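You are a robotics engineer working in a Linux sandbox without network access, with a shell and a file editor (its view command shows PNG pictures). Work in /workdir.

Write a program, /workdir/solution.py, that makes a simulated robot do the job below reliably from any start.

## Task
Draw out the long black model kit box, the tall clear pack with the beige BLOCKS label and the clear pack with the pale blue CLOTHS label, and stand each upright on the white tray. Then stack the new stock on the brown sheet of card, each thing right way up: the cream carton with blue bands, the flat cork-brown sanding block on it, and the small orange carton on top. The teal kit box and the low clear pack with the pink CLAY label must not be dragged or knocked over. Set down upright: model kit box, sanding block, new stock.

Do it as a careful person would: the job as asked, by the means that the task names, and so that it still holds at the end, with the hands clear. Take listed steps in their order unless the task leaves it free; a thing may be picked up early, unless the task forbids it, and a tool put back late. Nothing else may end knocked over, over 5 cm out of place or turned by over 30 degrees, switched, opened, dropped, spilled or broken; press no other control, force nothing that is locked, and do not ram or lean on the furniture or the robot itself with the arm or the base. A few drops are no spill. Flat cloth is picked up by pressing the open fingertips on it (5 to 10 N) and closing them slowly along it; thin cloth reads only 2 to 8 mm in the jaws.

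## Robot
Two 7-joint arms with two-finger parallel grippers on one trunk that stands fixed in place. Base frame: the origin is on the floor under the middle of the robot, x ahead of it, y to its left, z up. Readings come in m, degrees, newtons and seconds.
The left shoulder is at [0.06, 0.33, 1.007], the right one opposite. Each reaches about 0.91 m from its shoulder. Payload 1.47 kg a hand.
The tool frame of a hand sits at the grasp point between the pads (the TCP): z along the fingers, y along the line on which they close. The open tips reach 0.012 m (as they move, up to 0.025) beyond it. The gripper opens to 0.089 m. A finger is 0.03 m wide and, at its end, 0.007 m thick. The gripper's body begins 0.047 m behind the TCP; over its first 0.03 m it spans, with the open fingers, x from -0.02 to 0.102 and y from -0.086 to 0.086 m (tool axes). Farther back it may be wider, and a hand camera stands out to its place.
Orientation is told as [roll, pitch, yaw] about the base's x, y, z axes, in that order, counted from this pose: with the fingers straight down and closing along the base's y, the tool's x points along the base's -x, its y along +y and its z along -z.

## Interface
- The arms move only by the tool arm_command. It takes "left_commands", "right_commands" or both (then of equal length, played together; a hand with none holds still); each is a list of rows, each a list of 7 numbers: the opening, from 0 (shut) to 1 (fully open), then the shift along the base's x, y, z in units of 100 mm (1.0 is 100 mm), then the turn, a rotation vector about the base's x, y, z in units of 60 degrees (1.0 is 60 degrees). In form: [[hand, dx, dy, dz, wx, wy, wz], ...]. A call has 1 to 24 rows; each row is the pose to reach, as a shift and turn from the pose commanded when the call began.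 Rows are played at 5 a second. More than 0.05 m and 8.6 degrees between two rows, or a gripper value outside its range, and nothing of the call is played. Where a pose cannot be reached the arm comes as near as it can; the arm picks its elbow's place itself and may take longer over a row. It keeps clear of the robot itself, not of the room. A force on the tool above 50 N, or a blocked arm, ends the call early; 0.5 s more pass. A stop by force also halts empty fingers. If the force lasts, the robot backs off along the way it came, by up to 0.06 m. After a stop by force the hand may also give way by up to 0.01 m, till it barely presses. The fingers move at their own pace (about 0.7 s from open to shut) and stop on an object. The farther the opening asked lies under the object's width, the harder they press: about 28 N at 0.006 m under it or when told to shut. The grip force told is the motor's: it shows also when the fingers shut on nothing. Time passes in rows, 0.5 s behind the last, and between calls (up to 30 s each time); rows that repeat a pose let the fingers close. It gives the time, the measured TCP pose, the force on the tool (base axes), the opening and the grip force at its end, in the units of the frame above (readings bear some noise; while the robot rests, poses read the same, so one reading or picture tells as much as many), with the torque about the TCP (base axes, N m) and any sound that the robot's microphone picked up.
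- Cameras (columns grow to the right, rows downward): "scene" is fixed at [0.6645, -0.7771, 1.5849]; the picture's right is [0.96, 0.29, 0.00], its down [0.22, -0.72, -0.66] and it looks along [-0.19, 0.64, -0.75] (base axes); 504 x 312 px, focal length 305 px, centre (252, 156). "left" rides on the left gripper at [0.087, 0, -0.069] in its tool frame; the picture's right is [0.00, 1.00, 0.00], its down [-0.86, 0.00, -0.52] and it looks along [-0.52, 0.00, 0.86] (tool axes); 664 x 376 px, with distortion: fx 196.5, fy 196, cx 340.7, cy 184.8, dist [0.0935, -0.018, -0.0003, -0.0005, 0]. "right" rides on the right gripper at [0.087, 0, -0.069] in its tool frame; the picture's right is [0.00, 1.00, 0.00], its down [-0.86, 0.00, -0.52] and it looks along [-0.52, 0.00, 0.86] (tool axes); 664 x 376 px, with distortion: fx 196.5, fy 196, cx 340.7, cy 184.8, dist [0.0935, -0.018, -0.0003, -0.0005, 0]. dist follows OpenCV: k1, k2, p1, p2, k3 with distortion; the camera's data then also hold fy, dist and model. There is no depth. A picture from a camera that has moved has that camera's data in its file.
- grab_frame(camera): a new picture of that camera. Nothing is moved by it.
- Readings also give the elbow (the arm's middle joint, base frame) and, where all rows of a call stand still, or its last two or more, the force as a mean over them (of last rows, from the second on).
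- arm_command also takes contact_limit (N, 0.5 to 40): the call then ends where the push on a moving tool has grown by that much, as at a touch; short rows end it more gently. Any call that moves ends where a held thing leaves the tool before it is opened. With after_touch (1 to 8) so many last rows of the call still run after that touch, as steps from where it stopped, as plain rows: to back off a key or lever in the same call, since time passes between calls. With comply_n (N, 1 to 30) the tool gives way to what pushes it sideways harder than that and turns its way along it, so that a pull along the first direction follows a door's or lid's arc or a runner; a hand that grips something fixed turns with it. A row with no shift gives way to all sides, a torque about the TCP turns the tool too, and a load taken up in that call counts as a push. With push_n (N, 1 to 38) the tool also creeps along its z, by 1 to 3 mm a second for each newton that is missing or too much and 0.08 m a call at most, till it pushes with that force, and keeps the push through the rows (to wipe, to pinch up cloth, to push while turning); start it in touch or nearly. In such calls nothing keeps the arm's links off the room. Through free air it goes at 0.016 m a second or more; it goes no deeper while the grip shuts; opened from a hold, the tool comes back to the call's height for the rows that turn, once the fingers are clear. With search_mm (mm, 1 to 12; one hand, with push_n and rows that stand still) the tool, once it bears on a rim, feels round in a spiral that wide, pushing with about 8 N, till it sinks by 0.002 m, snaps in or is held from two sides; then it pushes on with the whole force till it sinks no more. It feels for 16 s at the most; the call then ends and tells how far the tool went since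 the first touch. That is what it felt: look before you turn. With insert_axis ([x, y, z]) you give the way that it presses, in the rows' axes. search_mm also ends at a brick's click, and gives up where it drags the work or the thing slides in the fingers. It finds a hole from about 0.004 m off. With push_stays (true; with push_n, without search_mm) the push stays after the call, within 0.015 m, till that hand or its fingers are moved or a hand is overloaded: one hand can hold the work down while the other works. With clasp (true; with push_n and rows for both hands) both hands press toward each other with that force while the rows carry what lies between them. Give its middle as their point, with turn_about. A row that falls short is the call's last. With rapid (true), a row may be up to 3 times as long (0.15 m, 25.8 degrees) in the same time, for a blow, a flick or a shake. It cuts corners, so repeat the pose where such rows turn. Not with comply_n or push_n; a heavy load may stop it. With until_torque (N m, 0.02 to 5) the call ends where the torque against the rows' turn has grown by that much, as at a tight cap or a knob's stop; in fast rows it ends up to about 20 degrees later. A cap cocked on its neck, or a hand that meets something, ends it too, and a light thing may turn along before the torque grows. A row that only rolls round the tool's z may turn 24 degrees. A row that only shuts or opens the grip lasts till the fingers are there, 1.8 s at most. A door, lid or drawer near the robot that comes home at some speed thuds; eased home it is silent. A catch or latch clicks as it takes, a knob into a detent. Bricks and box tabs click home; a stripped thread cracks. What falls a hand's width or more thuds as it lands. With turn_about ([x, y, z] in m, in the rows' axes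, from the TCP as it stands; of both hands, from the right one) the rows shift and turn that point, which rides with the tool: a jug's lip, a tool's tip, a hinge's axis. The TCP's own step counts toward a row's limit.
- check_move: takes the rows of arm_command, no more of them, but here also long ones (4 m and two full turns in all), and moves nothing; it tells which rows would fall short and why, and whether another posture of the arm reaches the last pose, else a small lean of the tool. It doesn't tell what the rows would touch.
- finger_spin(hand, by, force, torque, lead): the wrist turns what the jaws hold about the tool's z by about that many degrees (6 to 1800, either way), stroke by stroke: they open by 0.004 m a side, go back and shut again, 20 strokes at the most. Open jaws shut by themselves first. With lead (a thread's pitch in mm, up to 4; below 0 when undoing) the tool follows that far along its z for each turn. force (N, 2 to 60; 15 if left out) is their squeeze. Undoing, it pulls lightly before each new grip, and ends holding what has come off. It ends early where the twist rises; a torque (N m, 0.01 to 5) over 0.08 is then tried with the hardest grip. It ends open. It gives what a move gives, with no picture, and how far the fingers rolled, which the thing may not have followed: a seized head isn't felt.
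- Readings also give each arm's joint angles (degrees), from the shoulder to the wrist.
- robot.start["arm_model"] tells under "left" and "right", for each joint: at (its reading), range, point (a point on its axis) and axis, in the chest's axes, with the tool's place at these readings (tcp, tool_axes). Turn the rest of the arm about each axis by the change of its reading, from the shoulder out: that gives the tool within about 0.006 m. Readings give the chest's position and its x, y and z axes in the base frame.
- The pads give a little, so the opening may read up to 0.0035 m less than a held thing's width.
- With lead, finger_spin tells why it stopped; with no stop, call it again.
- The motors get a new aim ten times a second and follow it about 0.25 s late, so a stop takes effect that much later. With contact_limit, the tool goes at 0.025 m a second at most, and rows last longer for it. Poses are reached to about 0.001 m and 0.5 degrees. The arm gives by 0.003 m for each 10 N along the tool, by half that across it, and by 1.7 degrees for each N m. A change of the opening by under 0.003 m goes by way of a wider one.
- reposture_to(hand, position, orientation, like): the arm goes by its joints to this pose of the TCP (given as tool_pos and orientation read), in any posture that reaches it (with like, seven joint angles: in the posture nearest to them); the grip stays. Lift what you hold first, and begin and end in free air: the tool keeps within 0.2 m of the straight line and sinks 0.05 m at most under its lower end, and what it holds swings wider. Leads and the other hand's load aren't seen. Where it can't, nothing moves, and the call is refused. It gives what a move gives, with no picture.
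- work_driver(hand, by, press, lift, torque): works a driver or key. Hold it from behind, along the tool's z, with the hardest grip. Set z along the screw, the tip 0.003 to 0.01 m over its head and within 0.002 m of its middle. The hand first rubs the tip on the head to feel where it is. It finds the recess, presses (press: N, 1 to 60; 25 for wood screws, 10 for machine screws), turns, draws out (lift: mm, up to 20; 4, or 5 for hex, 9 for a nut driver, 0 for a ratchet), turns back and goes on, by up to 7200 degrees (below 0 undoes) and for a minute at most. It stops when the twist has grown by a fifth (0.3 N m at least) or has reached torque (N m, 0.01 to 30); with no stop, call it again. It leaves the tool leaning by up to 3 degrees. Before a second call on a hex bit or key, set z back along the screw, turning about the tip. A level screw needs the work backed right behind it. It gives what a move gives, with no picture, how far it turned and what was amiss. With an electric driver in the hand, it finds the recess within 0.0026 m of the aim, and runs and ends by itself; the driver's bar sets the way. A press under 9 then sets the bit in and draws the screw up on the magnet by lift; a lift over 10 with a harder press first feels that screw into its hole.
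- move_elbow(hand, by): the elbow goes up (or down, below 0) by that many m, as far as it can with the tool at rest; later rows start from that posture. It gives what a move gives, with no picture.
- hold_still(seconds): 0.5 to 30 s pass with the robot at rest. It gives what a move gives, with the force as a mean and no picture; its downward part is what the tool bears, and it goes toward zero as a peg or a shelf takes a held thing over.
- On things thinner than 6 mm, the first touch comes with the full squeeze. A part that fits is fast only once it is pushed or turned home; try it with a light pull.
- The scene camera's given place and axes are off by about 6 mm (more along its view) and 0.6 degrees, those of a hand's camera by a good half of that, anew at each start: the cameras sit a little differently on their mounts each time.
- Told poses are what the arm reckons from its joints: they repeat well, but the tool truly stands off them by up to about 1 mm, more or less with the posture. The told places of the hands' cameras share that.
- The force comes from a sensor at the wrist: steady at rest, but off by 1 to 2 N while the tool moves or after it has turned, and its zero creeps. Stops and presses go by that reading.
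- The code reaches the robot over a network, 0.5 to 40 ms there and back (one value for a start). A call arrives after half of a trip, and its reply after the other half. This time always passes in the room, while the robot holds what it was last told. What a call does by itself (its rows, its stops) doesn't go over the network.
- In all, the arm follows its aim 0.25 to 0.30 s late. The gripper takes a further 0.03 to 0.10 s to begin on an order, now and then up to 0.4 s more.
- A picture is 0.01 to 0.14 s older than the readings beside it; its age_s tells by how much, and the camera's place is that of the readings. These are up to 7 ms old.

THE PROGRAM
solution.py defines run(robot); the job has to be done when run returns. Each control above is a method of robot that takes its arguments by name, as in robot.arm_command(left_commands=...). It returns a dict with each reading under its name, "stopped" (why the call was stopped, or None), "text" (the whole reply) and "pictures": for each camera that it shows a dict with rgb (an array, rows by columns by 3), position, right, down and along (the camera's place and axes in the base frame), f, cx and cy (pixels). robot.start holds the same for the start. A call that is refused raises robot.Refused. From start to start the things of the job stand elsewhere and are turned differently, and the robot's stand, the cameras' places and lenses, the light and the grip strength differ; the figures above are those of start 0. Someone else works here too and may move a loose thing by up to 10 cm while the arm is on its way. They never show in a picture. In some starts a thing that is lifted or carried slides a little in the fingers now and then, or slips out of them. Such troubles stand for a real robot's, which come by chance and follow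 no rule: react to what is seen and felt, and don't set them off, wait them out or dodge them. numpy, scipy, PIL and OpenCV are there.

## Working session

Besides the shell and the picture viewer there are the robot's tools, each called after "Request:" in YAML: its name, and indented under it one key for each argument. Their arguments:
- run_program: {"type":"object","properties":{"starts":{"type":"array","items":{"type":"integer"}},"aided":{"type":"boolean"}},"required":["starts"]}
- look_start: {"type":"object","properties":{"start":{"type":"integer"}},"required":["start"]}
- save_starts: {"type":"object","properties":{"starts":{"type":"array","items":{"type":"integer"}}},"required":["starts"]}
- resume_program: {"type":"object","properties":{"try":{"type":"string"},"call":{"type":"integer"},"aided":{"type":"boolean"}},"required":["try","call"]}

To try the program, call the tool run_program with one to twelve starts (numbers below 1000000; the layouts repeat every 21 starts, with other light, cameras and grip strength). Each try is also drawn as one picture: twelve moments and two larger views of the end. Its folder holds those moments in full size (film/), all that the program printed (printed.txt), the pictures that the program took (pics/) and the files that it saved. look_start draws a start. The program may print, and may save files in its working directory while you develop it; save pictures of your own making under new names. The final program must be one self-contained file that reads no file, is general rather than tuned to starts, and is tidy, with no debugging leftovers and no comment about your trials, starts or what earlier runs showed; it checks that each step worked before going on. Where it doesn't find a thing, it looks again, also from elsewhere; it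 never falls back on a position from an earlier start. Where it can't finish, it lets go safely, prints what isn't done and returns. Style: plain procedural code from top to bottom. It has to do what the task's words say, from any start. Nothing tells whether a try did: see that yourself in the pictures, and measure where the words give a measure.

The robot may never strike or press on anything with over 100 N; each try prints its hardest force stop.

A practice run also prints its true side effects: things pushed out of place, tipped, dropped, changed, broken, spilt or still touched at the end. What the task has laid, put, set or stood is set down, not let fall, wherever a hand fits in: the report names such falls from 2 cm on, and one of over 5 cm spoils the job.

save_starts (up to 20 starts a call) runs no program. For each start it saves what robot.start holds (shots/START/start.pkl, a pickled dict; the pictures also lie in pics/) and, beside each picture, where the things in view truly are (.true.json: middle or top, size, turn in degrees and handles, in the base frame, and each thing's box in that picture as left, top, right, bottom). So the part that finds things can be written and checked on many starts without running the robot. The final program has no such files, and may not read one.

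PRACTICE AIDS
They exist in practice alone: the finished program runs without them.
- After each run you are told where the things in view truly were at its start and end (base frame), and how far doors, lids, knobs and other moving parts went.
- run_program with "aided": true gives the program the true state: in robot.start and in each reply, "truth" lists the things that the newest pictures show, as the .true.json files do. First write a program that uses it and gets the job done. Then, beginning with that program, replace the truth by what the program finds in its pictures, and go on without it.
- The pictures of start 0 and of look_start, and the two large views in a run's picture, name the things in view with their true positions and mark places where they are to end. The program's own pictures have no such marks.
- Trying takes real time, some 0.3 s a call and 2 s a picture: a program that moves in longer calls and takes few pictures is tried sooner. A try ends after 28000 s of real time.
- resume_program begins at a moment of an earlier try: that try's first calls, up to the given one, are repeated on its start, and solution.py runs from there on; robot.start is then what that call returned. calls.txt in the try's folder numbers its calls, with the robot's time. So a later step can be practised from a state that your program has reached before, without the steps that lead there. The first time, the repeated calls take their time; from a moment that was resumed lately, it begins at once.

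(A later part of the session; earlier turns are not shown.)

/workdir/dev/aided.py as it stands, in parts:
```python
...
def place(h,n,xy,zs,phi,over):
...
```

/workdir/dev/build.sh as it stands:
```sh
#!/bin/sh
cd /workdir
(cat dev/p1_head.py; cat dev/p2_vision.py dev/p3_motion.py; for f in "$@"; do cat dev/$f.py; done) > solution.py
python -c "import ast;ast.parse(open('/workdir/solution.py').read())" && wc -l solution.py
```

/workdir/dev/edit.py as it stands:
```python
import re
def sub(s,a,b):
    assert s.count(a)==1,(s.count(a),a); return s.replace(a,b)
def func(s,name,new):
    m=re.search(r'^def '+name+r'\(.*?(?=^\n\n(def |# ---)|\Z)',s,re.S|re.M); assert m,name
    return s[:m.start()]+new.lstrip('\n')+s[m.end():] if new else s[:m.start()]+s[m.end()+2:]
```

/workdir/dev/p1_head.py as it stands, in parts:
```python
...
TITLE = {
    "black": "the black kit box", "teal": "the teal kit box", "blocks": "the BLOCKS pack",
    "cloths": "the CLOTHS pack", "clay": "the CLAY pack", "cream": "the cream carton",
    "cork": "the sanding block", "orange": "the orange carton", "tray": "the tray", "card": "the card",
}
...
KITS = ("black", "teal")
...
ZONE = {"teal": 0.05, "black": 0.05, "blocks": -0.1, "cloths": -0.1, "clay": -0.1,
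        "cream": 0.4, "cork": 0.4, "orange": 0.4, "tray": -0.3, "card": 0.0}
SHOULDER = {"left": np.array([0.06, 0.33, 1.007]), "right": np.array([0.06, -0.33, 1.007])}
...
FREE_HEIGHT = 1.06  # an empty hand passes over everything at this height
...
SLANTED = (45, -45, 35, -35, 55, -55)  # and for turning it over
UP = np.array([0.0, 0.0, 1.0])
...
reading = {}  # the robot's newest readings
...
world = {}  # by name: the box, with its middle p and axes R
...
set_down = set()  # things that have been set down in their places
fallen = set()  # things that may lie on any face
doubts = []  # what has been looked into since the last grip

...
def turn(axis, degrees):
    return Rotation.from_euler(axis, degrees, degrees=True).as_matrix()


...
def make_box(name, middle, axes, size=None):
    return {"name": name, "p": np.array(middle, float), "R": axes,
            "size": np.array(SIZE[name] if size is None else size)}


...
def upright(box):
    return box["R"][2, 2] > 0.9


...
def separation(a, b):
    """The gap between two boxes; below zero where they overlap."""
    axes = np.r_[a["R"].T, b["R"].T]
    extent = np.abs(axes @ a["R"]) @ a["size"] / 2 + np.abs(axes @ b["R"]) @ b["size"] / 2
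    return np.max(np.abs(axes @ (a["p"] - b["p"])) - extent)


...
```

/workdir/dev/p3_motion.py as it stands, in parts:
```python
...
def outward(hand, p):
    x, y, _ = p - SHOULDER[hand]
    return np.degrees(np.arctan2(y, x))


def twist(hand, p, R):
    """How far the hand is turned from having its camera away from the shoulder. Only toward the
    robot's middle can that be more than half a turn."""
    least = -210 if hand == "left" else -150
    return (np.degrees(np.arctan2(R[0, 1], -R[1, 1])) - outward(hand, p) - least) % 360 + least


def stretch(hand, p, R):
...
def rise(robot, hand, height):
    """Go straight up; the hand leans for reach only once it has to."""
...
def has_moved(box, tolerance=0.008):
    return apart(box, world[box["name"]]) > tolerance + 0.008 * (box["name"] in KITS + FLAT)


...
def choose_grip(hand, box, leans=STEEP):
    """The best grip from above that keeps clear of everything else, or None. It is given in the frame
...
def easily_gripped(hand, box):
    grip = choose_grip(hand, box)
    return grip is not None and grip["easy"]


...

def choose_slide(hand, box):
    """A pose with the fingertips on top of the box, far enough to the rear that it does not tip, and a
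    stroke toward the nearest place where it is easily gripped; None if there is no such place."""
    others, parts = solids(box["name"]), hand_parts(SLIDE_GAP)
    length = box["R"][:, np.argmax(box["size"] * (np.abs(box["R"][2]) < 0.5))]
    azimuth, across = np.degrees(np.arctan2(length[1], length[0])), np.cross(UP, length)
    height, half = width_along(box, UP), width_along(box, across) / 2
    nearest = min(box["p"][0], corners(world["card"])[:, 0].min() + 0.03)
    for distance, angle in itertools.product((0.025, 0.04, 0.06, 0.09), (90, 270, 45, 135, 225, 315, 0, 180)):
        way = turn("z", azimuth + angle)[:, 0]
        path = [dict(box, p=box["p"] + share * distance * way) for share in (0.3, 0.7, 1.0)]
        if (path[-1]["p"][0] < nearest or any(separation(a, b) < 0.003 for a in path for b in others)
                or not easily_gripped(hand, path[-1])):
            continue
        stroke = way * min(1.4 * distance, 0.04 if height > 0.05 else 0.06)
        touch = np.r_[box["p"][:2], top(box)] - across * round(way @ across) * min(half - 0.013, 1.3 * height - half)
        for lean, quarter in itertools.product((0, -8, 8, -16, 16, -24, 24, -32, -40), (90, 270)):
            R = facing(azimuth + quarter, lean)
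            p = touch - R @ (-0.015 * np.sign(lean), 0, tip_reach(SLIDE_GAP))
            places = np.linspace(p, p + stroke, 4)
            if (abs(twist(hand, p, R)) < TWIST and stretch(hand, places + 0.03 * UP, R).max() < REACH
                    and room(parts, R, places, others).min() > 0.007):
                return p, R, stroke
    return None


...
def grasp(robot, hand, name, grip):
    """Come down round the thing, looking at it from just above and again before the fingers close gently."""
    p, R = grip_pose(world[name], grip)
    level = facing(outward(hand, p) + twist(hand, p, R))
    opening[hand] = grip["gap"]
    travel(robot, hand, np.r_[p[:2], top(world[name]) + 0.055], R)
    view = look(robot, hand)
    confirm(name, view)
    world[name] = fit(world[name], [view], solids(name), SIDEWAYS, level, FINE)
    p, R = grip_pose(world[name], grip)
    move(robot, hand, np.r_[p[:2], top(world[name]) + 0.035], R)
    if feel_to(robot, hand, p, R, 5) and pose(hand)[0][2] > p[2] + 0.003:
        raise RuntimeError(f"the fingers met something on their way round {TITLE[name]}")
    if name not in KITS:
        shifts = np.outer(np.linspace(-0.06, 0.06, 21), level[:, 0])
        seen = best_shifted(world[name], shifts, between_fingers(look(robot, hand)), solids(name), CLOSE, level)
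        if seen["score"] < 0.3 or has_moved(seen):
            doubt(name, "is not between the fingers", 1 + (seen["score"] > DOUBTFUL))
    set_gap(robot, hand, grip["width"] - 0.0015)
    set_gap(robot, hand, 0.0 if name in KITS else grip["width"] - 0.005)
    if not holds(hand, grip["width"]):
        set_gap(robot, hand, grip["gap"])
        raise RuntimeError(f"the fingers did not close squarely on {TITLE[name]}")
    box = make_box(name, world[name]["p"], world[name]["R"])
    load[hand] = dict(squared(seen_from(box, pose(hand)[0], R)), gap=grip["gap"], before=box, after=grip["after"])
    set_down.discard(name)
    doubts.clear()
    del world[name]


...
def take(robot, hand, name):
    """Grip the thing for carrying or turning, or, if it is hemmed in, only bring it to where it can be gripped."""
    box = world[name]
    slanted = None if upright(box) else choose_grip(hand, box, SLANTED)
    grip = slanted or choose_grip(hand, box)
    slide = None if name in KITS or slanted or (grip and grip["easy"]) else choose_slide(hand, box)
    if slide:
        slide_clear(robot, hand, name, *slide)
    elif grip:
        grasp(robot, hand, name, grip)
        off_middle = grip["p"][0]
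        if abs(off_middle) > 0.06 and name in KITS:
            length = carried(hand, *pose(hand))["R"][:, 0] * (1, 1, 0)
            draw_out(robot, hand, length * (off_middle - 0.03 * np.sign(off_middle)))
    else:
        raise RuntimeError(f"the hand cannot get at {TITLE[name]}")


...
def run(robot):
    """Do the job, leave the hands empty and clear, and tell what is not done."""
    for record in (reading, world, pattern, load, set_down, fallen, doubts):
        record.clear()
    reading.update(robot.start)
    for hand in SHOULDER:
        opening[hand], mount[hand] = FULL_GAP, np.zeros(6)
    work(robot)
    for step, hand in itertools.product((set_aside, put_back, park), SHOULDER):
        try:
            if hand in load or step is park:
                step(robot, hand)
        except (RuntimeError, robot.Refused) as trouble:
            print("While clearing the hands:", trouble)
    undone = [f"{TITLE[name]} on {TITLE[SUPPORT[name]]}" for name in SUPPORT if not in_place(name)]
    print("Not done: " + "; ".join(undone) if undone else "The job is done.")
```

```bash
cd /workdir && python - <<'E'
exec(open('dev/edit.py').read())
s=open('dev/p3_motion.py').read()
s=func(s,'twist','''
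def twist(hand, p, R):
    """How far the hand is turned from having its camera away from the shoulder. About half a turn
    is counted the way that the wrist is wound at present."""
    least = -150 if reading[hand + "_joint angles"][6] * SHOULDER[hand][1] > 0 else -210
    return (np.degrees(np.arctan2(R[0, 1], -R[1, 1])) - outward(hand, p) - least) % 360 + least
''')
s=sub(s,'''def choose_slide(hand, box):
    """A pose with the fingertips on top of the box, far enough to the rear that it does not tip, and a
    stroke toward the nearest place where it is easily gripped; None if there is no such place."""
''','''def choose_slide(hand, box, away):
    """A pose with the fingertips on top of the box, far enough to the rear that it does not tip, and a
    stroke toward the nearest place where it is easily gripped; None if there is no such place.
    Unless away is zero, the stroke goes roughly that way."""
''')
s=sub(s,'''        if (path[-1]["p"][0] < nearest or any(separation(a, b) < 0.003 for a in path for b in others)
                or not easily_gripped(hand, path[-1])):
''','''        if (path[-1]["p"][0] < nearest or way @ away < 0.5 * np.linalg.norm(away)
                or any(separation(a, b) < 0.003 for a in path for b in others) or not easily_gripped(hand, path[-1])):
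''')
s=sub(s,'''        raise RuntimeError(f"the fingers met something on their way round {TITLE[name]}")
''','''        snags[name] = dict(world[name], away=np.cross(reading[hand + "_ft_torque"], UP))
        raise RuntimeError(f"the fingers met something on their way round {TITLE[name]}")
''')
s=sub(s,'''    slanted = None if upright(box) else choose_grip(hand, box, SLANTED)
    grip = slanted or choose_grip(hand, box)
    slide = None if name in KITS or slanted or (grip and grip["easy"]) else choose_slide(hand, box)
''','''    snag = snags.pop(name, None)
    away = snag["away"] if snag and not has_moved(snag) else np.zeros(3)
    slanted = None if upright(box) else choose_grip(hand, box, SLANTED)
    grip = slanted or choose_grip(hand, box)
    hemmed_in = away.any() or not (slanted or (grip and grip["easy"]))
    slide = choose_slide(hand, box, away) if hemmed_in and name not in KITS else None
''')
s=sub(s,"set_down, fallen, doubts):","set_down, fallen, snags, doubts):")
open('dev/p3_motion.py','w').write(s)
s=open('dev/p1_head.py').read()
s=sub(s,'''doubts = []''','''snags = {}  # by name: the box as it lay when the hand met something beside it, and the way away from that
doubts = []''')
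open('dev/p1_head.py','w').write(s)
E
cat > dev/x_resume.py <<'E'

_survey=survey
def survey(robot):
    rise(robot,'left',FREE_HEIGHT)
    ZONE.update(black=-0.3,blocks=-0.3,cloths=-0.3,cream=0.05)
    _survey(robot); set_down.update(('black','blocks','cloths','cream'))
E
dev/build.sh spy x_resume; grep -B2 -h 'fingers met something' runs/*/log.txt | grep 'stopped' | cut -c1-130 | tail -8; sed -n 118,140p runs/032_start304/calls.txt | tr '\n' ';'
```

```text
1453 solution.py
    23 70.6 r [0.4588, 0.0647, 0.991] [-0.2, 0.2, -176.8] F [0.1, 0.0, 1.1] [0.1, -0.02, -0.03] g 0.0888 0.1 stopped in row 9 (rig
    35 87.8 r [0.4591, 0.0646, 0.991] [-0.3, 0.0, -176.7] F [0.0, 0.7, 1.1] [-0.04, 0.03, 0.01] g 0.0888 0.1 stopped in row 9 (rig
    47 103.5 r [0.4594, 0.0644, 0.991] [-0.2, 0.1, -176.8] F [-0.3, -0.1, 1.3] [0.11, 0.04, 0.02] g 0.0888 0.0 stopped in row 9 (r
    59 120.2 r [0.4591, 0.0642, 0.9912] [-0.3, 0.0, -176.9] F [-0.2, -0.4, 1.1] [0.03, 0.05, 0.02] g 0.0888 0.6 stopped in row 9 (
    71 137.2 r [0.4589, 0.0648, 0.9909] [-0.3, 0.0, -177.3] F [-0.5, -0.5, 1.2] [0.04, 0.01, 0.01] g 0.0892 0.0 stopped in row 9 (
    83 153.9 r [0.4592, 0.0643, 0.991] [-0.5, 0.0, -177.6] F [-0.9, -0.2, 1.0] [0.02, -0.02, 0.04] g 0.0888 0.5 stopped in row 9 (
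    95 170.8 r [0.4587, 0.0648, 0.9847] [0.1, -0.1, -177.2] F [0.1, -0.3, -0.2] [0.04, 0.02, 0.0] g 0.0888 0.0 stopped in row 10 (
    123 246.3 l [0.4484, 0.3533, 0.8872] [0.2, 0.1, -147.7] F [-0.5, 0.2, 2.0] [-0.06, -0.06, -0.03] g 0.0892 0.7 stopped in row 9
118 234.6 s arm_command;119 236.3 s arm_command;120 236.3 s grab_frame;121 238.3 s arm_command;122 241.1 s arm_command;123 243.1 s arm_command;124 247.8 s arm_command;125 247.8 s grab_frame;126 249.5 s arm_command;127 249.5 s grab_frame;128 251.1 s arm_command;129 251.1 s grab_frame;130 255.5 s arm_command;131 257.2 s arm_command;132 257.2 s grab_frame;133 259.1 s arm_command;134 261.9 s arm_command;135 263.9 s arm_command;136 268.6 s arm_command;137 268.6 s grab_frame;138 270.3 s arm_command;139 270.3 s grab_frame;140 271.9 s arm_command;
```

Request:
resume_program:
  try: "032_start304"
  call: 130
  aided: true

```text
start 304: the program ran to its end; ended at 435 s after 88 calls; force stops 0; side effects: kit tender tipped; sponge tipped; kit tender on the floor; sponge on the floor; sponge was pushed out of place; picture: runs/034_start304/film.png
truly, at the start (base frame, m): model kit box middle [0.47, 0.022, 0.892], turned -90.0 degrees; drying tray middle [0.51, -0.311, 0.806], turned 0.0 degrees; sanding block pack middle [0.455, -0.046, 0.859], turned -90.0 degrees; cloth pack middle [0.465, -0.106, 0.844], turned -90.0 degrees; putty box middle [0.437, 0.28, 0.838], turned -58.0 degrees; cardboard sheet middle [0.5, 0.0, 0.802], turned 0.0 degrees; sanding block middle [0.558, 0.241, 0.815], turned -84.0 degrees; sanding sponge pack middle [0.463, 0.434, 0.822], turned -33.0 degrees; model kit box middle [0.53, 0.105, 0.894], turned -90.0 degrees; clay pack middle [0.47, -0.165, 0.823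], turned 0.0 degrees; cockpit print middle [0.74, -0.03, 0.918], turned -90.0 degrees; loaded build plate middle [0.74, 0.0, 0.856], turned -90.0 degrees; turret print middle [0.74, 0.032, 0.921], turned -90.0 degrees
truly, at the end (base frame, m): model kit box middle [0.077, -1.158, 0.038], turned 58.0 degrees; drying tray middle [0.51, -0.311, 0.806], turned 0.0 degrees; sanding block pack middle [0.58, -0.239, 0.859], turned -89.0 degrees; cloth pack middle [0.441, -0.239, 0.844], turned -90.0 degrees; putty box middle [0.462, -0.039, 0.842], turned 0.0 degrees; cardboard sheet middle [0.5, 0.0, 0.802], turned 0.0 degrees; sanding block middle [0.608, 0.25, 0.815], turned -82.0 degrees; sanding sponge pack middle [0.463, 0.434, 0.822], turned -33.0 degrees; model kit box middle [0.53, 0.105, 0.894], turned -90.0 degrees; clay pack middle [0.47, -0.165, 0.823], turned 0.0 degrees; support raft middle [0.4, -0.55, 0.812], turned -90.0 degrees; printed hull middle [0.5, -0.6, 0.815], turned -90.0 degrees; printed cockpit middle [0.67, 0.47, 0.812], turned -90.0 degrees; masking tape middle [0.64, -0.575, 0.809], turned -90.0 degrees
truly, parts that move: curing chamber door turns from 0 (shut) to 115 (open) degrees: 0 at the start, 0 to 0 on the way, 0 at the end; kitchen scale tare button slides from 0 (shut) to 2 (open) mm: -0 at the start, -0 to -0 on the way, -0 at the end
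the tray seems to have something lying on it
the black kit box is not seen clearly
Not found: the black kit box
Not done: the black kit box on the tray; the BLOCKS pack on 
EV black~104mm@put_down tray/release thud, thud, thud, thud@54 black~1031mm@review | calls 88 real 428
```

```bash
cd /workdir && grep -E 'W survey|search tray|  P |##' runs/034_start304/log.txt | cut -c1-420 | head -8
```

```text
      V search tray tray 0.55 [10, -294, 1] 0.3
      W survey ('teal', [2, -2, 1], 0.2) ('black', [-2, -1, -4], -0.3) ('blocks', [0, 0, -4], -0.2) ('cloths', [-2, 0, -4], -0.4) ('clay', [-1, -2, 1], 0.4) ('cream', [0, 0, 0], -0.1) ('cork', [2, -1, 0], -0.0) ('orange', [1, -1, 1], 0.4) ('tray', [12, -293, 1], 0.0) ('card', [0, 0, 0], -0.2)
      P [0.522, -0.667, 0.892] [1.0, 0.0, 0.0] load ([-0.0, 0.0, 54.0], [0.0, 0.0, -1.0])
## Looking again: the tray seems to have something lying on it
      P [0.522, -0.667, 0.892] [1.0, 0.0, 0.0] load ([-0.0, 0.0, 54.0], [0.0, 0.0, -1.0])
## Looking again: the black kit box is not seen clearly
## Not found: the black kit box
## Not done: the black kit box on the tray; the BLOCKS pack on the tray; the CLOTHS pack on the tray; the sanding block on the cream carton; the orange carton on the sanding block
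```

```bash
cd /workdir && python - <<'E'
exec(open('dev/edit.py').read())
s=open('dev/p3_motion.py').read()
s=sub(s,"def choose_slide(hand, box, away):","def choose_slide(hand, box, inward):")
s=sub(s,"    Unless away is zero, the stroke goes roughly that way.","    With inward, the stroke has to go toward the robot.")
s=sub(s,"way @ away < 0.5 * np.linalg.norm(away)","(inward and way[0] > -0.5)")
s=sub(s,'''snags[name] = dict(world[name], away=np.cross(reading[hand + "_ft_torque"], UP))''','''snagged[name] = world[name]''')
s=sub(s,'''    snag = snags.pop(name, None)
    away = snag["away"] if snag and not has_moved(snag) else np.zeros(3)
''','''    blocked = name in snagged and not has_moved(snagged.pop(name))
''')
s=sub(s,"away.any() or not","blocked or not")
s=sub(s,"choose_slide(hand, box, away) if","choose_slide(hand, box, blocked) if")
s=sub(s,"fallen, snags, doubts","fallen, snagged, doubts")
open('dev/p3_motion.py','w').write(s)
s=open('dev/p1_head.py').read()
s=sub(s,"snags = {}  # by name: the box as it lay when the hand met something beside it, and the way away from that","snagged = {}  # by name: the box as it lay when the fingers met something on their way round it")
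open('dev/p1_head.py','w').write(s)
E
cat > dev/x_resume.py <<'E'

_survey=survey
def survey(robot):
    rise(robot,'left',FREE_HEIGHT)
    ZONE.update(black=-0.3,blocks=-0.3,cloths=-0.3,cream=0.05)
    _survey(robot); set_down.update(('black','blocks','cloths','cream'))
    for n in ('tray','black','blocks','cloths'): world[n]=make_box(n,_T[n]['p'],turn('z',_T[n]['yaw']))
E
dev/build.sh spy x_resume; for f in runs/0[0-3]*/log.txt; do grep -m1 'V search tray' $f; done | awk '{print $5}' | sort | uniq -c | head -8
```

```text
1453 solution.py
      1 0.55
      2 0.77
      3 0.78
      5 0.79
      6 0.8
      8 0.81
      9 0.82
     13 0.83
```

Request:
resume_program:
  try: "032_start304"
  call: 130
  aided: true

```text
start 304: the program ran to its end; ended at 538 s after 157 calls; force stops 0; side effects: none; picture: runs/035_start304/film.png
truly, at the start (base frame, m): model kit box middle [0.47, 0.022, 0.892], turned -90.0 degrees; drying tray middle [0.51, -0.311, 0.806], turned 0.0 degrees; sanding block pack middle [0.455, -0.046, 0.859], turned -90.0 degrees; cloth pack middle [0.465, -0.106, 0.844], turned -90.0 degrees; putty box middle [0.437, 0.28, 0.838], turned -58.0 degrees; cardboard sheet middle [0.5, 0.0, 0.802], turned 0.0 degrees; sanding block middle [0.558, 0.241, 0.815], turned -84.0 degrees; sanding sponge pack middle [0.463, 0.434, 0.822], turned -33.0 degrees; model kit box middle [0.53, 0.105, 0.894], turned -90.0 degrees; clay pack middle [0.47, -0.165, 0.823], turned 0.0 degrees; cockpit print middle [0.74, -0.03, 0.918], turned -90.0 degrees; loaded build plate middle [0.74, 0.0, 0.856], turned -90.0 degrees; turret print middle [0.74, 0.032, 0.921], turned -90.0 degrees
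truly, at the end (base frame, m): model kit box middle [0.51, -0.374, 0.892], turned -89.0 degrees; drying tray middle [0.51, -0.311, 0.806], turned 0.0 degrees; sanding block pack middle [0.58, -0.239, 0.859], turned -89.0 degrees; cloth pack middle [0.441, -0.239, 0.844], turned -90.0 degrees; putty box middle [0.462, -0.039, 0.842], turned 0.0 degrees; cardboard sheet middle [0.5, 0.0, 0.802], turned 0.0 degrees; sanding block middle [0.462, -0.039, 0.895], turned 180.0 degrees; sanding sponge pack middle [0.462, -0.039, 0.932], turned -90.0 degrees; model kit box middle [0.53, 0.105, 0.894], turned -90.0 degrees; clay pack middle [0.47, -0.165, 0.823], turned 0.0 degrees; support raft middle [0.4, -0.55, 0.812], turned -90.0 degrees; printed hull middle [0.5, -0.6, 0.815], turned -90.0 degrees; printed cockpit middle [0.67, 0.47, 0.812], turned -90.0 degrees; masking tape middle [0.64, -0.575, 0.809], turned -90.0 degrees
truly, parts that move: curing chamber door turns from 0 (shut) to 115 (open) degrees: 0 at the start, 0 to 0 on the way, 0 at the end
the fingers met something on their way round the sanding blo
the sanding block is not where it was
The job is done.
EV cork~19mm@slide_clear cork | calls 157 real 552
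```

```bash
cd /workdir && ls && ls dev && grep -n -E '##|slide_clear' runs/035_start304/log.txt | head -80
```

```text
dev
dev_old1
dev_old2
dev_old3
dev_old4
dev_old5
dev_old6
pics
runs
shots
solution.py
start0
v
aided.py
base.py
build.sh
data.py
data2.py
drop.py
dropk.py
edit.py
layouts.py
lint.py
list.py
mounts.pkl
mounts_true.pkl
p1_head.py
p2_vision.py
p3_motion.py
quiet.py
spy.py
t1.py
t77.py
tat.py
tcal.py
tcheck.py
tcol.py
tdet.py
tdown.py
telbow.py
tfaces.py
tfit.py
tflat.py
thand.py
tlat.py
tnear.py
tone.py
tplan.py
tprint.py
trev.py
tscores.py
tsize.py
tslides.py
tsurvey.py
ttip.py
x_drag.py
x_fall.py
x_joints.py
x_lift.py
x_look.py
x_resume.py
x_stuck.py
41:## Looking again: the fingers met something on their way round the sanding block
57: slide_clear cork
62:## Looking again: the sanding block is not where it was
85:## Looking again: the fingers met something on their way round the sanding block
101: slide_clear cork
106:## Looking again: the sanding block is not where it was
129:## Looking again: the fingers met something on their way round the sanding block
145: slide_clear cork
150:## Looking again: the sanding block is not where it was
173:## Looking again: the fingers met something on their way round the sanding block
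198: slide_clear cork
316:## The job is done.
```

```bash
cd /workdir && wc -l dev/p1_head.py dev/p2_vision.py dev/p3_motion.py && cat dev/build.sh && cat dev/p1_head.py
```

```text
  181 dev/p1_head.py
  432 dev/p2_vision.py
  754 dev/p3_motion.py
 1367 total
#!/bin/sh
cd /workdir
(cat dev/p1_head.py; cat dev/p2_vision.py dev/p3_motion.py; for f in "$@"; do cat dev/$f.py; done) > solution.py
python -c "import ast;ast.parse(open('/workdir/solution.py').read())" && wc -l solution.py
"""Clear three things from the card onto the tray, then stack the new stock on the card.

Every thing is a box of known size. The hand cameras find and measure the boxes by their edges
and colours, a model of the hand chooses grips that keep clear of the neighbours, and each step
is checked by sight or touch before the next one begins. Lengths are in m, angles in degrees.
"""
import itertools

import cv2
import numpy as np
from scipy.optimize import least_squares
from scipy.spatial.transform import Rotation

BENCH = 0.8
SIZE = {
    "black": (0.3, 0.076, 0.176),
    "teal": (0.3, 0.084, 0.181),
    "blocks": (0.08, 0.055, 0.11),
    "cloths": (0.1, 0.06, 0.08),
    "clay": (0.115, 0.05, 0.04),
    "cream": (0.115, 0.07, 0.076),
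    "cork": (0.11, 0.062, 0.03),
    "orange": (0.085, 0.057, 0.045),
    "tray": (0.33, 0.235, 0.013),
    "card": (0.275, 0.31, 0.004),
}
TITLE = {
    "black": "the black kit box", "teal": "the teal kit box", "blocks": "the BLOCKS pack",
    "cloths": "the CLOTHS pack", "clay": "the CLAY pack", "cream": "the cream carton",
    "cork": "the sanding block", "orange": "the orange carton", "tray": "the tray", "card": "the card",
}
FLAT = ("tray", "card")
KITS = ("black", "teal")
PACKS = ("blocks", "cloths", "clay")
BANDED = ("cream", "orange")
ROUNDING = {"blocks": 0.004, "cloths": 0.004, "clay": 0.004, "cork": 0.004, "orange": 0.002}
FILM = 0.001  # how far a pack's wrapping stands out
SHEET = 0.004  # thickness of the card and of the tray's floor
RIM = 0.004  # width of the tray's rim

# The steps in their order, as what each thing is to stand on, and its place from the middle of that.
SUPPORT = {"black": "tray", "blocks": "tray", "cloths": "tray", "cream": "card", "cork": "cream", "orange": "cork"}
SPOT = {"black": (0.0, -0.065), "blocks": (0.07, 0.06), "cloths": (-0.07, 0.06), "cream": (-0.035, -0.035)}
PATIENCE = 12  # moves spent on one step at the most

# How far a box may be off when it is fitted: along three axes, then about them.
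LEVEL = (0.01, 0.01, 0, 0, 0, 10)
ASKEW = (0.01, 0.01, 0.005, 8, 8, 10)
SIDEWAYS = (0, 0.002, 0, 0, 0, 0.5)
CLOSE = (0.003, 0.003, 0.001, 0, 0, 2)
FINE = (0.004, 0.003, 0.002, 0.0015)  # how far edges are sought in each round of a close fit
FAINT = 0.025  # the contrast of an edge that counts half
SURE = 0.55  # agreement with the pictures above which a thing counts as seen
DOUBTFUL = 0.4  # and below which it counts as not there

# Poses for the first look over the bench, as x, y, z, azimuth and lean, and the y about which each thing is
# sought first.
LOOKOUTS = {
    "left": ((0.45, 0.38, 1.15, -90, 15), (0.5, 0.25, 1.12, 0, 20),
             (0.5, 0.48, 1.12, 0, 20), (0.55, 0.38, 1.12, 90, 5)),
    "right": ((0.5, -0.25, 1.15, 90, 15), (0.5, -0.02, 1.18, 0, 20),
              (0.5, -0.3, 1.12, 0, 20), (0.55, -0.15, 1.12, -90, 5)),
}
ZONE = {"teal": 0.05, "black": 0.05, "blocks": -0.1, "cloths": -0.1, "clay": -0.1,
        "cream": 0.4, "cork": 0.4, "orange": 0.4, "tray": -0.3, "card": 0.0}

SHOULDER = {"left": np.array([0.06, 0.33, 1.007]), "right": np.array([0.06, -0.33, 1.007])}
PARK = {"left": [0.38, 0.42, 1.13], "right": [0.35, -0.5, 1.13]}
USUAL_JOINTS = [0, -25, 0, 115, 0, 90, 0]  # elbow up and wrist unwound
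FREE_HEIGHT = 1.06  # an empty hand passes over everything at this height
LOW_ELBOW = 1.19  # under this height the forearm comes near the tall boxes
REACH = 0.625  # from the shoulder to the wrist
TWIST = 135  # how far the hand is turned to either side at the most
FULL_GAP = 0.089
WIDEST = 0.081  # the widest thing that the fingers go round
SLIDE_GAP = 0.045  # the opening for sliding a thing with the fingertips
DEEPEST = 0.053  # how far the fingertips go down a thing's sides at the most
STEEP = (0, 10, -10, 20, -20)  # leans of the hand for carrying a thing
SLANTED = (45, -45, 35, -35, 55, -55)  # and for turning it over

UP = np.array([0.0, 0.0, 1.0])
CORNERS = np.array(list(itertools.product((-0.5, 0.5), repeat=3)))
POSTURES = (np.eye(3), np.array([[1, 0, 0], [0, 0, -1], [0, 1, 0]]), np.array([[0, 0, 1], [0, 1, 0], [-1, 0, 0]]))

reading = {}  # the robot's newest readings
opening = {}  # by hand: the gap that the fingers are told to keep
mount = {}  # by hand: how far its camera sits off the given place and axes
load = {}  # by hand: the held box, in the tool frame
world = {}  # by name: the box, with its middle p and axes R
pattern = {}  # by name: the print on the thing's top
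set_down = set()  # things that have been set down in their places
fallen = set()  # things that may lie on any face
snagged = {}  # by name: the box as it lay when the fingers met something on their way round it
doubts = []  # what has been looked into since the last grip


# ---------------------------------------------------------------- geometry

def turn(axis, degrees):
    return Rotation.from_euler(axis, degrees, degrees=True).as_matrix()


def spin(vector):
    return cv2.Rodrigues(np.asarray(vector, float))[0]


def make_box(name, middle, axes, size=None):
    return {"name": name, "p": np.array(middle, float), "R": axes,
            "size": np.array(SIZE[name] if size is None else size)}


def corners(box):
    return box["p"] + (CORNERS * box["size"]) @ box["R"].T


def top(box):
    return corners(box)[:, 2].max()


def bottom(box):
    return corners(box)[:, 2].min()


def upright(box):
    return box["R"][2, 2] > 0.9


def levelled(R):
    """The nearest axes of which one is exactly vertical."""
    up = max(np.r_[R.T, -R.T], key=lambda axis: axis[2])
    return spin(np.cross(up, UP)) @ R


def solids(but=None):
    return [box for name, box in world.items() if name != but and name not in FLAT]


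def separation(a, b):
    """The gap between two boxes; below zero where they overlap."""
    axes = np.r_[a["R"].T, b["R"].T]
    extent = np.abs(axes @ a["R"]) @ a["size"] / 2 + np.abs(axes @ b["R"]) @ b["size"] / 2
    return np.max(np.abs(axes @ (a["p"] - b["p"])) - extent)


def room(parts, R, places, boxes):
    """For each place of the tool, the least gap between these parts of it and the boxes."""
    least = np.ones(len(places))
    tool_axes = np.c_[R, R @ turn("x", 45)]
    for box in boxes:
        axes = np.c_[box["R"], tool_axes]
        spans, shift = corners(box) @ axes, places @ axes
        low, high = spans.min(0) - shift, spans.max(0) - shift
        for part in parts:
            own = part @ R.T @ axes
            least = np.minimum(least, np.maximum(own.min(0) - high, low - own.max(0)).max(1))
    return least


def tip_reach(gap):
    """How far the fingertips stand beyond the TCP at this opening."""
    return np.interp(gap, (0.03, 0.053, 0.071, 0.089), (0.025, 0.022, 0.018, 0.012))


def hand_parts(gap):
    """The hand as convex parts, each given by its corners in the tool frame."""
    gaps = (0.0, 0.053, 0.071, 0.089)
    knuckle_y = np.interp(gap, gaps, (0.052, 0.076, 0.082, 0.087))
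    knuckle_z = np.interp(gap, gaps, (-0.035, -0.05, -0.06, -0.072))
    pad, tip = gap / 2, tip_reach(gap)
    finger = [(pad, tip), (pad + 0.007, tip), (pad + 0.007, tip - 0.042), (pad, tip - 0.042)]
    rib = [(pad + 0.007, tip - 0.01), (pad + 0.015, tip - 0.01), (pad + 0.015, tip - 0.042)]
    link = [(pad, tip - 0.042), (pad + 0.018, tip - 0.042), (knuckle_y, knuckle_z + 0.008),
            (knuckle_y, knuckle_z - 0.005), (0.025, -0.08)]
    parts = [np.array([(x, side * y, z) for x in (-half, half) for y, z in outline])
             for outline, half in ((finger, 0.016), (rib, 0.008), (link, 0.012)) for side in (-1, 1)]
    blocks = (((-0.024, 0.03), (-0.052, 0.052), (-0.15, -0.047)),
              ((-0.059, -0.03), (-0.018, 0.018), (-0.118, -0.079)),
              ((0.073, 0.11), (-0.018, 0.018), (-0.097, -0.063)),
              ((-0.042, 0.042), (-0.045, 0.045), (-0.28, -0.15)))
    return parts + [np.array(list(itertools.product(*spans))) for spans in blocks]
```

```bash
cd /workdir && sed -n 1,400p dev/p3_motion.py
```

```text
# ---------------------------------------------------------------- moving the hands

def pose(hand):
    return np.array(reading[hand + "_tool_pos"]), turn("xyz", reading[hand + "_orientation"]) @ np.diag([-1, 1, -1])


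def facing(azimuth, lean=0.0):
    """Fingers down with the camera's side toward the azimuth, then swung that way by lean."""
    return turn("z", azimuth) @ np.diag([1, -1, -1]) @ turn("y", lean)


def outward(hand, p):
    x, y, _ = p - SHOULDER[hand]
    return np.degrees(np.arctan2(y, x))


def twist(hand, p, R):
    """How far the hand is turned from having its camera away from the shoulder. About half a turn
    is counted the way that the wrist is wound at present."""
    least = -150 if reading[hand + "_joint angles"][6] * SHOULDER[hand][1] > 0 else -210
    return (np.degrees(np.arctan2(R[0, 1], -R[1, 1])) - outward(hand, p) - least) % 360 + least


def stretch(hand, p, R):
    """The distance from the shoulder to the wrist with the tool at this pose."""
    x, y, z = ((p - SHOULDER[hand]) @ R).T
    return np.hypot(np.hypot(x, y) - 0.076, z - 0.247)


def within_reach(hand, p, R):
    """The orientation R, leaning outward as much as the arm needs to reach p."""
    axis = turn("z", outward(hand, p) - 90)[:, 0]
    for lean in np.radians(np.arange(0, 46, 3)):
        leaning = spin(lean * axis) @ R
        if stretch(hand, p, leaning) < REACH:
            break
    return leaning


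def between(hand, start, goal, step):
    """Poses from start to goal in steps that a row allows, turning the way that the wrist can."""
    headings = [outward(hand, p) + twist(hand, p, R) for p, R in (start, goal)]
    tilts = [Rotation.from_matrix(facing(heading).T @ R).as_rotvec()
             for heading, (_, R) in zip(headings, (start, goal))]
    angle = abs(headings[1] - headings[0]) + np.degrees(np.linalg.norm(tilts[1] - tilts[0]))
    count = int(max(np.linalg.norm(goal[0] - start[0]) / step, angle / 7.5)) + 2
    path = zip(np.linspace(start[0], goal[0], count), np.linspace(*headings, count), np.linspace(*tilts, count))
    return [(p, facing(heading) @ spin(tilt)) for p, heading, tilt in path][1:]


def carried(hand, p, R):
    """Where the held thing is with the tool at this pose."""
    return dict(load[hand], p=p + R @ load[hand]["p"], R=R @ load[hand]["R"])


def seen_from(box, p, R):
    """The box in the frame that stands at this pose."""
    return dict(box, p=(box["p"] - p) @ R, R=R.T @ box["R"])


def width_along(box, way):
    return box["size"][np.argmax(np.abs(way @ box["R"]))]


def holds(hand, width):
    return reading[hand + "_finger_force"] > 3 and -0.007 < reading[hand + "_finger_gap"] - width < 0.004


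def play(robot, hand, p, R, step, **options):
    """Go straight to the pose and tell what stopped the hand on its way, if anything did."""
    for _ in range(8):
        here, axes = pose(hand)
        path = between(hand, (here, axes), (p, R), step)
        rows = [np.r_[opening[hand] / FULL_GAP, (q - here) * 10,
                      Rotation.from_matrix(Q @ axes.T).as_rotvec(degrees=True) / 60].tolist() for q, Q in path[:23]]
        reading.update(robot.arm_command(**{hand + "_commands": rows + rows[-1:]}, **options))
        if hand in load and not holds(hand, width_along(load[hand], np.eye(3)[1])):
            lost = load.pop(hand)
            opening[hand] = lost["gap"]
            fallen.add(lost["name"])
            raise RuntimeError(f"{TITLE[lost['name']]} slipped out of the fingers")
        if reading["stopped"] or len(path) == len(rows):
            break
    return reading["stopped"]


def move(robot, hand, p, R, step=None, slack=0.005):
    """Go to the pose through free air, and make sure that the hand got there. An empty arm that
    gets stuck above the things is brought back to its usual posture."""
    for _ in range(2):
        stopped = play(robot, hand, p, R, step or (0.025 if hand in load else 0.04))
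        if stopped:
            raise RuntimeError(stopped)
        if np.linalg.norm(pose(hand)[0] - p) < slack:
            return
    if hand not in load and pose(hand)[0][2] > FREE_HEIGHT - 0.005:
        reading.update(robot.reposture_to(hand=hand, position=PARK[hand], orientation=[0, 0, 180], like=USUAL_JOINTS))
    raise RuntimeError(f"the {hand} hand fell short of its goal")


def feel_to(robot, hand, p, R, force):
    """Go slowly to the pose and tell whether the hand met something before it got there."""
    return play(robot, hand, p, R, 0.004, contact_limit=force) is not None


def set_gap(robot, hand, gap):
    opening[hand] = float(np.clip(gap, 0, FULL_GAP))
    reading.update(robot.arm_command(**{hand + "_commands": [[opening[hand] / FULL_GAP, 0, 0, 0, 0, 0, 0]]}))


def rise(robot, hand, height):
    """Go straight up; the hand leans for reach only once it has to."""
    p, R = pose(hand)
    places = [p + UP * lift for lift in np.arange(height - p[2], 0.005, -0.01)]
    straight = [place for place in places if stretch(hand, place, R) < REACH + 0.01]
    if straight:
        move(robot, hand, straight[0], R)
    if len(straight) < len(places):
        move(robot, hand, places[0], within_reach(hand, places[0], R))


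def travel(robot, hand, p, R, height=FREE_HEIGHT, slack=0.005):
    """Go up to the height, across, and down to the pose with the elbow kept high."""
    rise(robot, hand, height)
    above = np.r_[p[:2], max(height, p[2])]
    move(robot, hand, above, within_reach(hand, above, R), slack=slack)
    if reading[hand + "_elbow"][2] < LOW_ELBOW:
        reading.update(robot.move_elbow(hand=hand, by=0.08))
    if p[2] < height:
        move(robot, hand, p, within_reach(hand, p, R))


def park(robot, hand):
    if np.linalg.norm(pose(hand)[0] - PARK[hand]) > 0.02:
        travel(robot, hand, np.array(PARK[hand]), facing(0))


def other_hand(hand):
    return "left" if hand == "right" else "right"


# ---------------------------------------------------------------- keeping track of the things

def look(robot, hand):
    picture = robot.grab_frame(camera=hand)["pictures"][hand]
    view = make_view(hand, picture, *pose(hand), reading[hand + "_finger_gap"])
    if hand in load:
        view["held"] = [dict(carried(hand, *pose(hand)), size=load[hand]["size"] + 0.008)]
    return view


def look_from(robot, hand, lookouts):
    """A view from each lookout, raised by as much as a held thing hangs down."""
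    hang = pose(hand)[0][2] - bottom(carried(hand, *pose(hand))) if hand in load else 0.0
    views = []
    for x, y, z, azimuth, lean in lookouts:
        travel(robot, hand, np.array([x, y, z + hang]), facing(azimuth, lean), FREE_HEIGHT + hang, slack=0.1)
        views.append(look(robot, hand))
    return views


def look_around(robot, hand, spot):
    """Views of the spot from either side and from above."""
    azimuth = np.clip(outward(hand, spot), -25, 25)
    lookouts = []
    for back, aside, swing in ((0.08, 0.15, -20), (0.05, 0.0, 0), (0.08, -0.15, 20)):
        x, y, _ = spot + turn("z", azimuth) @ (-back, aside, 0) - SHOULDER[hand]
        distance = np.hypot(x, y)
        x, y = SHOULDER[hand][:2] + np.array([x, y]) * np.clip(distance, 0.3, 0.66) / distance
        lookouts.append((x, y, FREE_HEIGHT + 0.01, azimuth + swing, 18))
    return look_from(robot, hand, lookouts)


def posture(box):
    """The axes of the box as it lies, with its turn about the vertical left out."""
    return POSTURES[2 - np.argmax(np.abs(box["R"][2]))]


def shows(views, box):
    areas = [area for view in views for _, area in face_colours(view, box, solids(box["name"])).values()]
    return sum(areas) > 900


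def sought_near(name, views):
    """The thing as the views show it: at its known place, unless they clearly show it nearby."""
    box, others = world[name], solids(name)
    here = measured(box, views, others)
    if here["score"] > 0.8:
        return here
    rival = best_of(sightings(name, posture(box), bottom(box), box["p"], (0.12, 0.12), views, others, 3), views, others)
    return rival if rival and rival["score"] > max(SURE, here["score"] + 0.1) else here


def convincing(box):
    return box["score"] > (DOUBTFUL if box["name"] in KITS + FLAT else SURE)


def apart(a, b):
    """How far the corners of one box lie from those of the other at the most."""
    return np.linalg.norm(corners(a)[:, None] - corners(b), axis=-1).min(1).max()


def has_moved(box, tolerance=0.008):
    return apart(box, world[box["name"]]) > tolerance + 0.008 * (box["name"] in KITS + FLAT)


def doubt(name, problem, times=1):
    """Break off to look again, unless a good look has just laid this many such doubts to rest."""
    if doubts.count((name, problem)) < times:
        doubts.append((name, problem))
        raise RuntimeError(f"{TITLE[name]} {problem}")


def confirm(name, view):
    """Make sure that the view shows the thing, and those around it, where they are known to be."""
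    for box in [world[name]] + solids(name):
        if separation(box, world[name]) < 0.06 and shows([view], box):
            seen = sought_near(box["name"], [view])
            if seen["score"] > SURE and has_moved(seen, 0.008 if box["name"] == name else 0.016):
                doubt(box["name"], "is not where it was", 3)
            if seen["score"] < DOUBTFUL and box["name"] == name and name not in FLAT:
                doubt(name, "is not seen clearly")


def search(name, views, middle, half, anyhow):
    """The likeliest place of the thing within half of middle: upright on the bench, or, with
    anyhow, also lying on any face, askew, and on top of another thing."""
    others = solids(name)
    grounds = [(BENCH + (name not in FLAT) * SHEET / 2, middle, half)]
    postures = POSTURES[:1]
    if anyhow and name not in FLAT:
        postures = POSTURES
        grounds += [(top(box), box["p"], np.ptp(corners(box), axis=0)[:2] / 2) for box in others
                    if name not in KITS and (np.abs(box["p"] - middle)[:2] < np.add(half, 0.1)).all()]
    guesses = [resting(box) for axes, ground in itertools.product(postures, grounds)
               for box in sightings(name, axes, *ground, views, others, 3 if anyhow else 6)]
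    best = best_of(guesses, views, others)
    if best and len(postures) > 1:
        askew = best_of(guesses, views, others, ASKEW)
        if askew["score"] > best["score"] + 0.1:
            return askew
    return best


def resting(box):
    """The box, if it is near the bench, at the height of the bench, the card or the tray under it."""
    if box["name"] in FLAT or bottom(box) > BENCH + 0.02 or not all(name in world for name in FLAT):
        return box
    on_sheet = any(overhang(box["p"][None], world[name]) < 0.02 for name in FLAT)
    return dict(box, p=box["p"] + UP * (BENCH + SHEET * on_sheet - bottom(box)))


def overhang(points, support):
    """How far the points stand out over the support's outline; below zero if they are within."""
    return (np.abs((points - support["p"]) @ support["R"]) - support["size"] / 2)[:, :2].max()


def bears(box):
    """The things that lie on the box."""
    return [upper for upper in solids(box["name"]) if abs(bottom(upper) - top(box)) < 0.008
            and separation(dict(upper, p=upper["p"] - 0.02 * UP), box) < -0.008]


def survey(robot):
    """Look over the whole bench with both hands, learn how their cameras sit, and find the things."""
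    views, pairs = {}, {}
    for hand in LOOKOUTS:
        views[hand] = look_from(robot, hand, LOOKOUTS[hand])
        park(robot, hand)
        pairs[hand] = match_spots(views[hand], np.mean(LOOKOUTS[hand], axis=0))
        calibrate(hand, pairs[hand])
    useful = {name: views["left"] * (y >= 0) + views["right"] * (y < 0.2) for name, y in ZONE.items()}
    for name, y in ZONE.items():
        box = search(name, useful[name], np.array([0.55, y, BENCH]), (0.25, 0.33), anyhow=False)
        if box and box["score"] > DOUBTFUL - 0.1:
            world[name] = box
    for _ in range(2):
        for hand in LOOKOUTS:
            boxes = [fit(resting(box), views[hand], solids(name), spans=(0.004, 0.002)) for name, box in world.items()]
            calibrate(hand, pairs[hand], views[hand], boxes)
        for name, box in world.items():
            world[name] = measured(resting(box), useful[name], solids(name))
    for name in [name for name, box in world.items() if not convincing(box)]:
        del world[name]
    check_tops(views["left"] + views["right"])


def check_tops(views):
    """Remember the print on each thing's top when it is first seen, and tell by it which way a fallen thing lies."""
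    for name, box in world.items():
        if not upright(box):
            fallen.add(name)
        if name in pattern and name in fallen:
            world[name] = with_true_top(box, pattern[name], views, solids(name))
        elif name not in pattern and name not in fallen and name in SUPPORT:
            for seen in top_patterns(box, views, solids(name), 0.009)[:1]:
                pattern[name] = seen


def review(robot, hand, spot):
    """Look at the spot from several sides and bring what is known of the things near it up to date.
    A missing thing is sought first, since it may hide the others."""
    views = look_around(robot, hand, np.array([max(spot[0], 0.45), spot[1], BENCH]))
    find_missing(views, spot, (0.2, 0.2), SURE + 0.15)
    for name, box in sorted(world.items(), key=lambda item: -top(item[1])):
        if overhang(spot[None], box) < 0.15 and shows(views, box):
            seen = sought_near(name, views)
            if convincing(seen):
                if has_moved(seen) or name not in KITS + FLAT or overhang(spot[None], box) < 0:
                    world[name] = seen
            elif name in SUPPORT and not bears(box):
                del world[name]
    find_missing(views, spot, (0.2, 0.2), SURE)
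    check_tops(views)


def missing():
    held = [box["name"] for box in load.values()]
    return [name for name in ZONE if name not in world and name not in held]


def find_missing(views, middle, half, least):
    """Seek the missing things within half of middle, and take those that agree better than least as found."""
    for name in missing():
        box = search(name, views, middle, half, anyhow=True)
        if box and box["score"] > (min(least, SURE) if name in KITS else least):
            world[name] = box


def search_bench(robot):
    """Look for the missing things from other places than the first survey's."""
    views = []
    for hand, y in (("left", 0.5), ("left", 0.2), ("right", -0.08), ("right", -0.38)):
        park(robot, other_hand(hand))
        views += look_around(robot, hand, np.array([0.55, y, BENCH]))
    find_missing(views, np.array([0.55, 0.1, BENCH]), (0.28, 0.7), DOUBTFUL)
    check_tops(views)


# ---------------------------------------------------------------- choosing grips and places

def ground_under(box):
    return make_box("ground", (*box["p"][:2], bottom(box) - 0.5), np.eye(3), (2, 2, 1))


def turns_left(box):
    """How many quarter turns between the fingers it takes to bring the box upright."""
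    if upright(box):
        return 0
    lying = abs(box["R"][2, 2]) < 0.5
    return 1 if lying and width_along(box, np.cross(box["R"][:, 2], UP)) <= WIDEST else 2


def quarter_turn(R):
    """The turn that takes a slanted hand over to slanting the other way."""
    axis = np.cross(UP, R[:, 2])
    return spin(axis / np.linalg.norm(axis) * np.pi / 2)


def choose_grip(hand, box, leans=STEEP):
    """The best grip from above that keeps clear of everything else, or None. It is given in the frame
    of the box, so that it follows when the box is measured anew. A slanted grip is for giving the box
    a quarter turn toward being upright."""
    obstacles = solids(box["name"]) + [ground_under(box)]
    best, best_score = None, -np.inf
    for axis, side, lean in itertools.product(range(3), (1, -1), leans):
        across, width = side * levelled(box["R"])[:, axis], box["size"][axis]
        R = facing(np.degrees(np.arctan2(across[0], -across[1])), lean)
        turned = abs(twist(hand, box["p"], R))
        tip = quarter_turn(R) if leans == SLANTED else np.eye(3)
        after = dict(box, R=tip @ levelled(box["R"]))
        useless = leans == SLANTED and turns_left(after) >= turns_left(box)
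        if abs(across[2]) > 0.5 or width > WIDEST or turned > TWIST or useless:
            continue
        gap = min(FULL_GAP, width + 0.02)
        ways = np.array([np.cross(across, UP), across, -UP])
        farthest = max(width_along(box, ways[0]) / 2 - 0.02, 0.002)
        steps = np.array(list(itertools.product(np.linspace(-farthest, farthest, 41),
                                                np.linspace(-1, 1, 3) * ((gap - width) / 2 - 0.0045),
                                                np.arange(0.018, DEEPEST, 0.002))))
        places = box["p"] + UP * width_along(box, UP) / 2 + steps @ ways - tip_reach(width) * R[:, 2]
        parts = hand_parts(gap) + hand_parts(width)[:6]
        clear = np.min([room(parts, R, places, obstacles), room(parts[6:10], R, places, [box]),
                        room(parts, tip @ R, box["p"] + (places - box["p"]) @ tip.T, [ground_under(after)])], axis=0)
        score = np.interp(clear, (0, 0.005, 0.008), (0, 0.1, 0.106)) + np.abs(steps) @ (-0.5, -1.0, 1.0)
        score -= 0.001 * abs(abs(lean) - leans[0]) + 1e-5 * turned + 0.04 * (gap - width < 0.012)
        score[(clear < 0.003) | (stretch(hand, places + 0.07 * UP, R) > REACH)] = -np.inf
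        if score.max() > best_score:
            pick, best_score = np.argmax(score), score.max()
            easy = clear[pick] > 0.005 and abs(steps[pick, 0]) < 0.022
            best = {"p": places[pick], "R": R, "gap": gap, "width": width, "easy": easy, "after": after}
    return best and seen_from(best, box["p"], box["R"])


def easily_gripped(hand, box):
    grip = choose_grip(hand, box)
    return grip is not None and grip["easy"]
```

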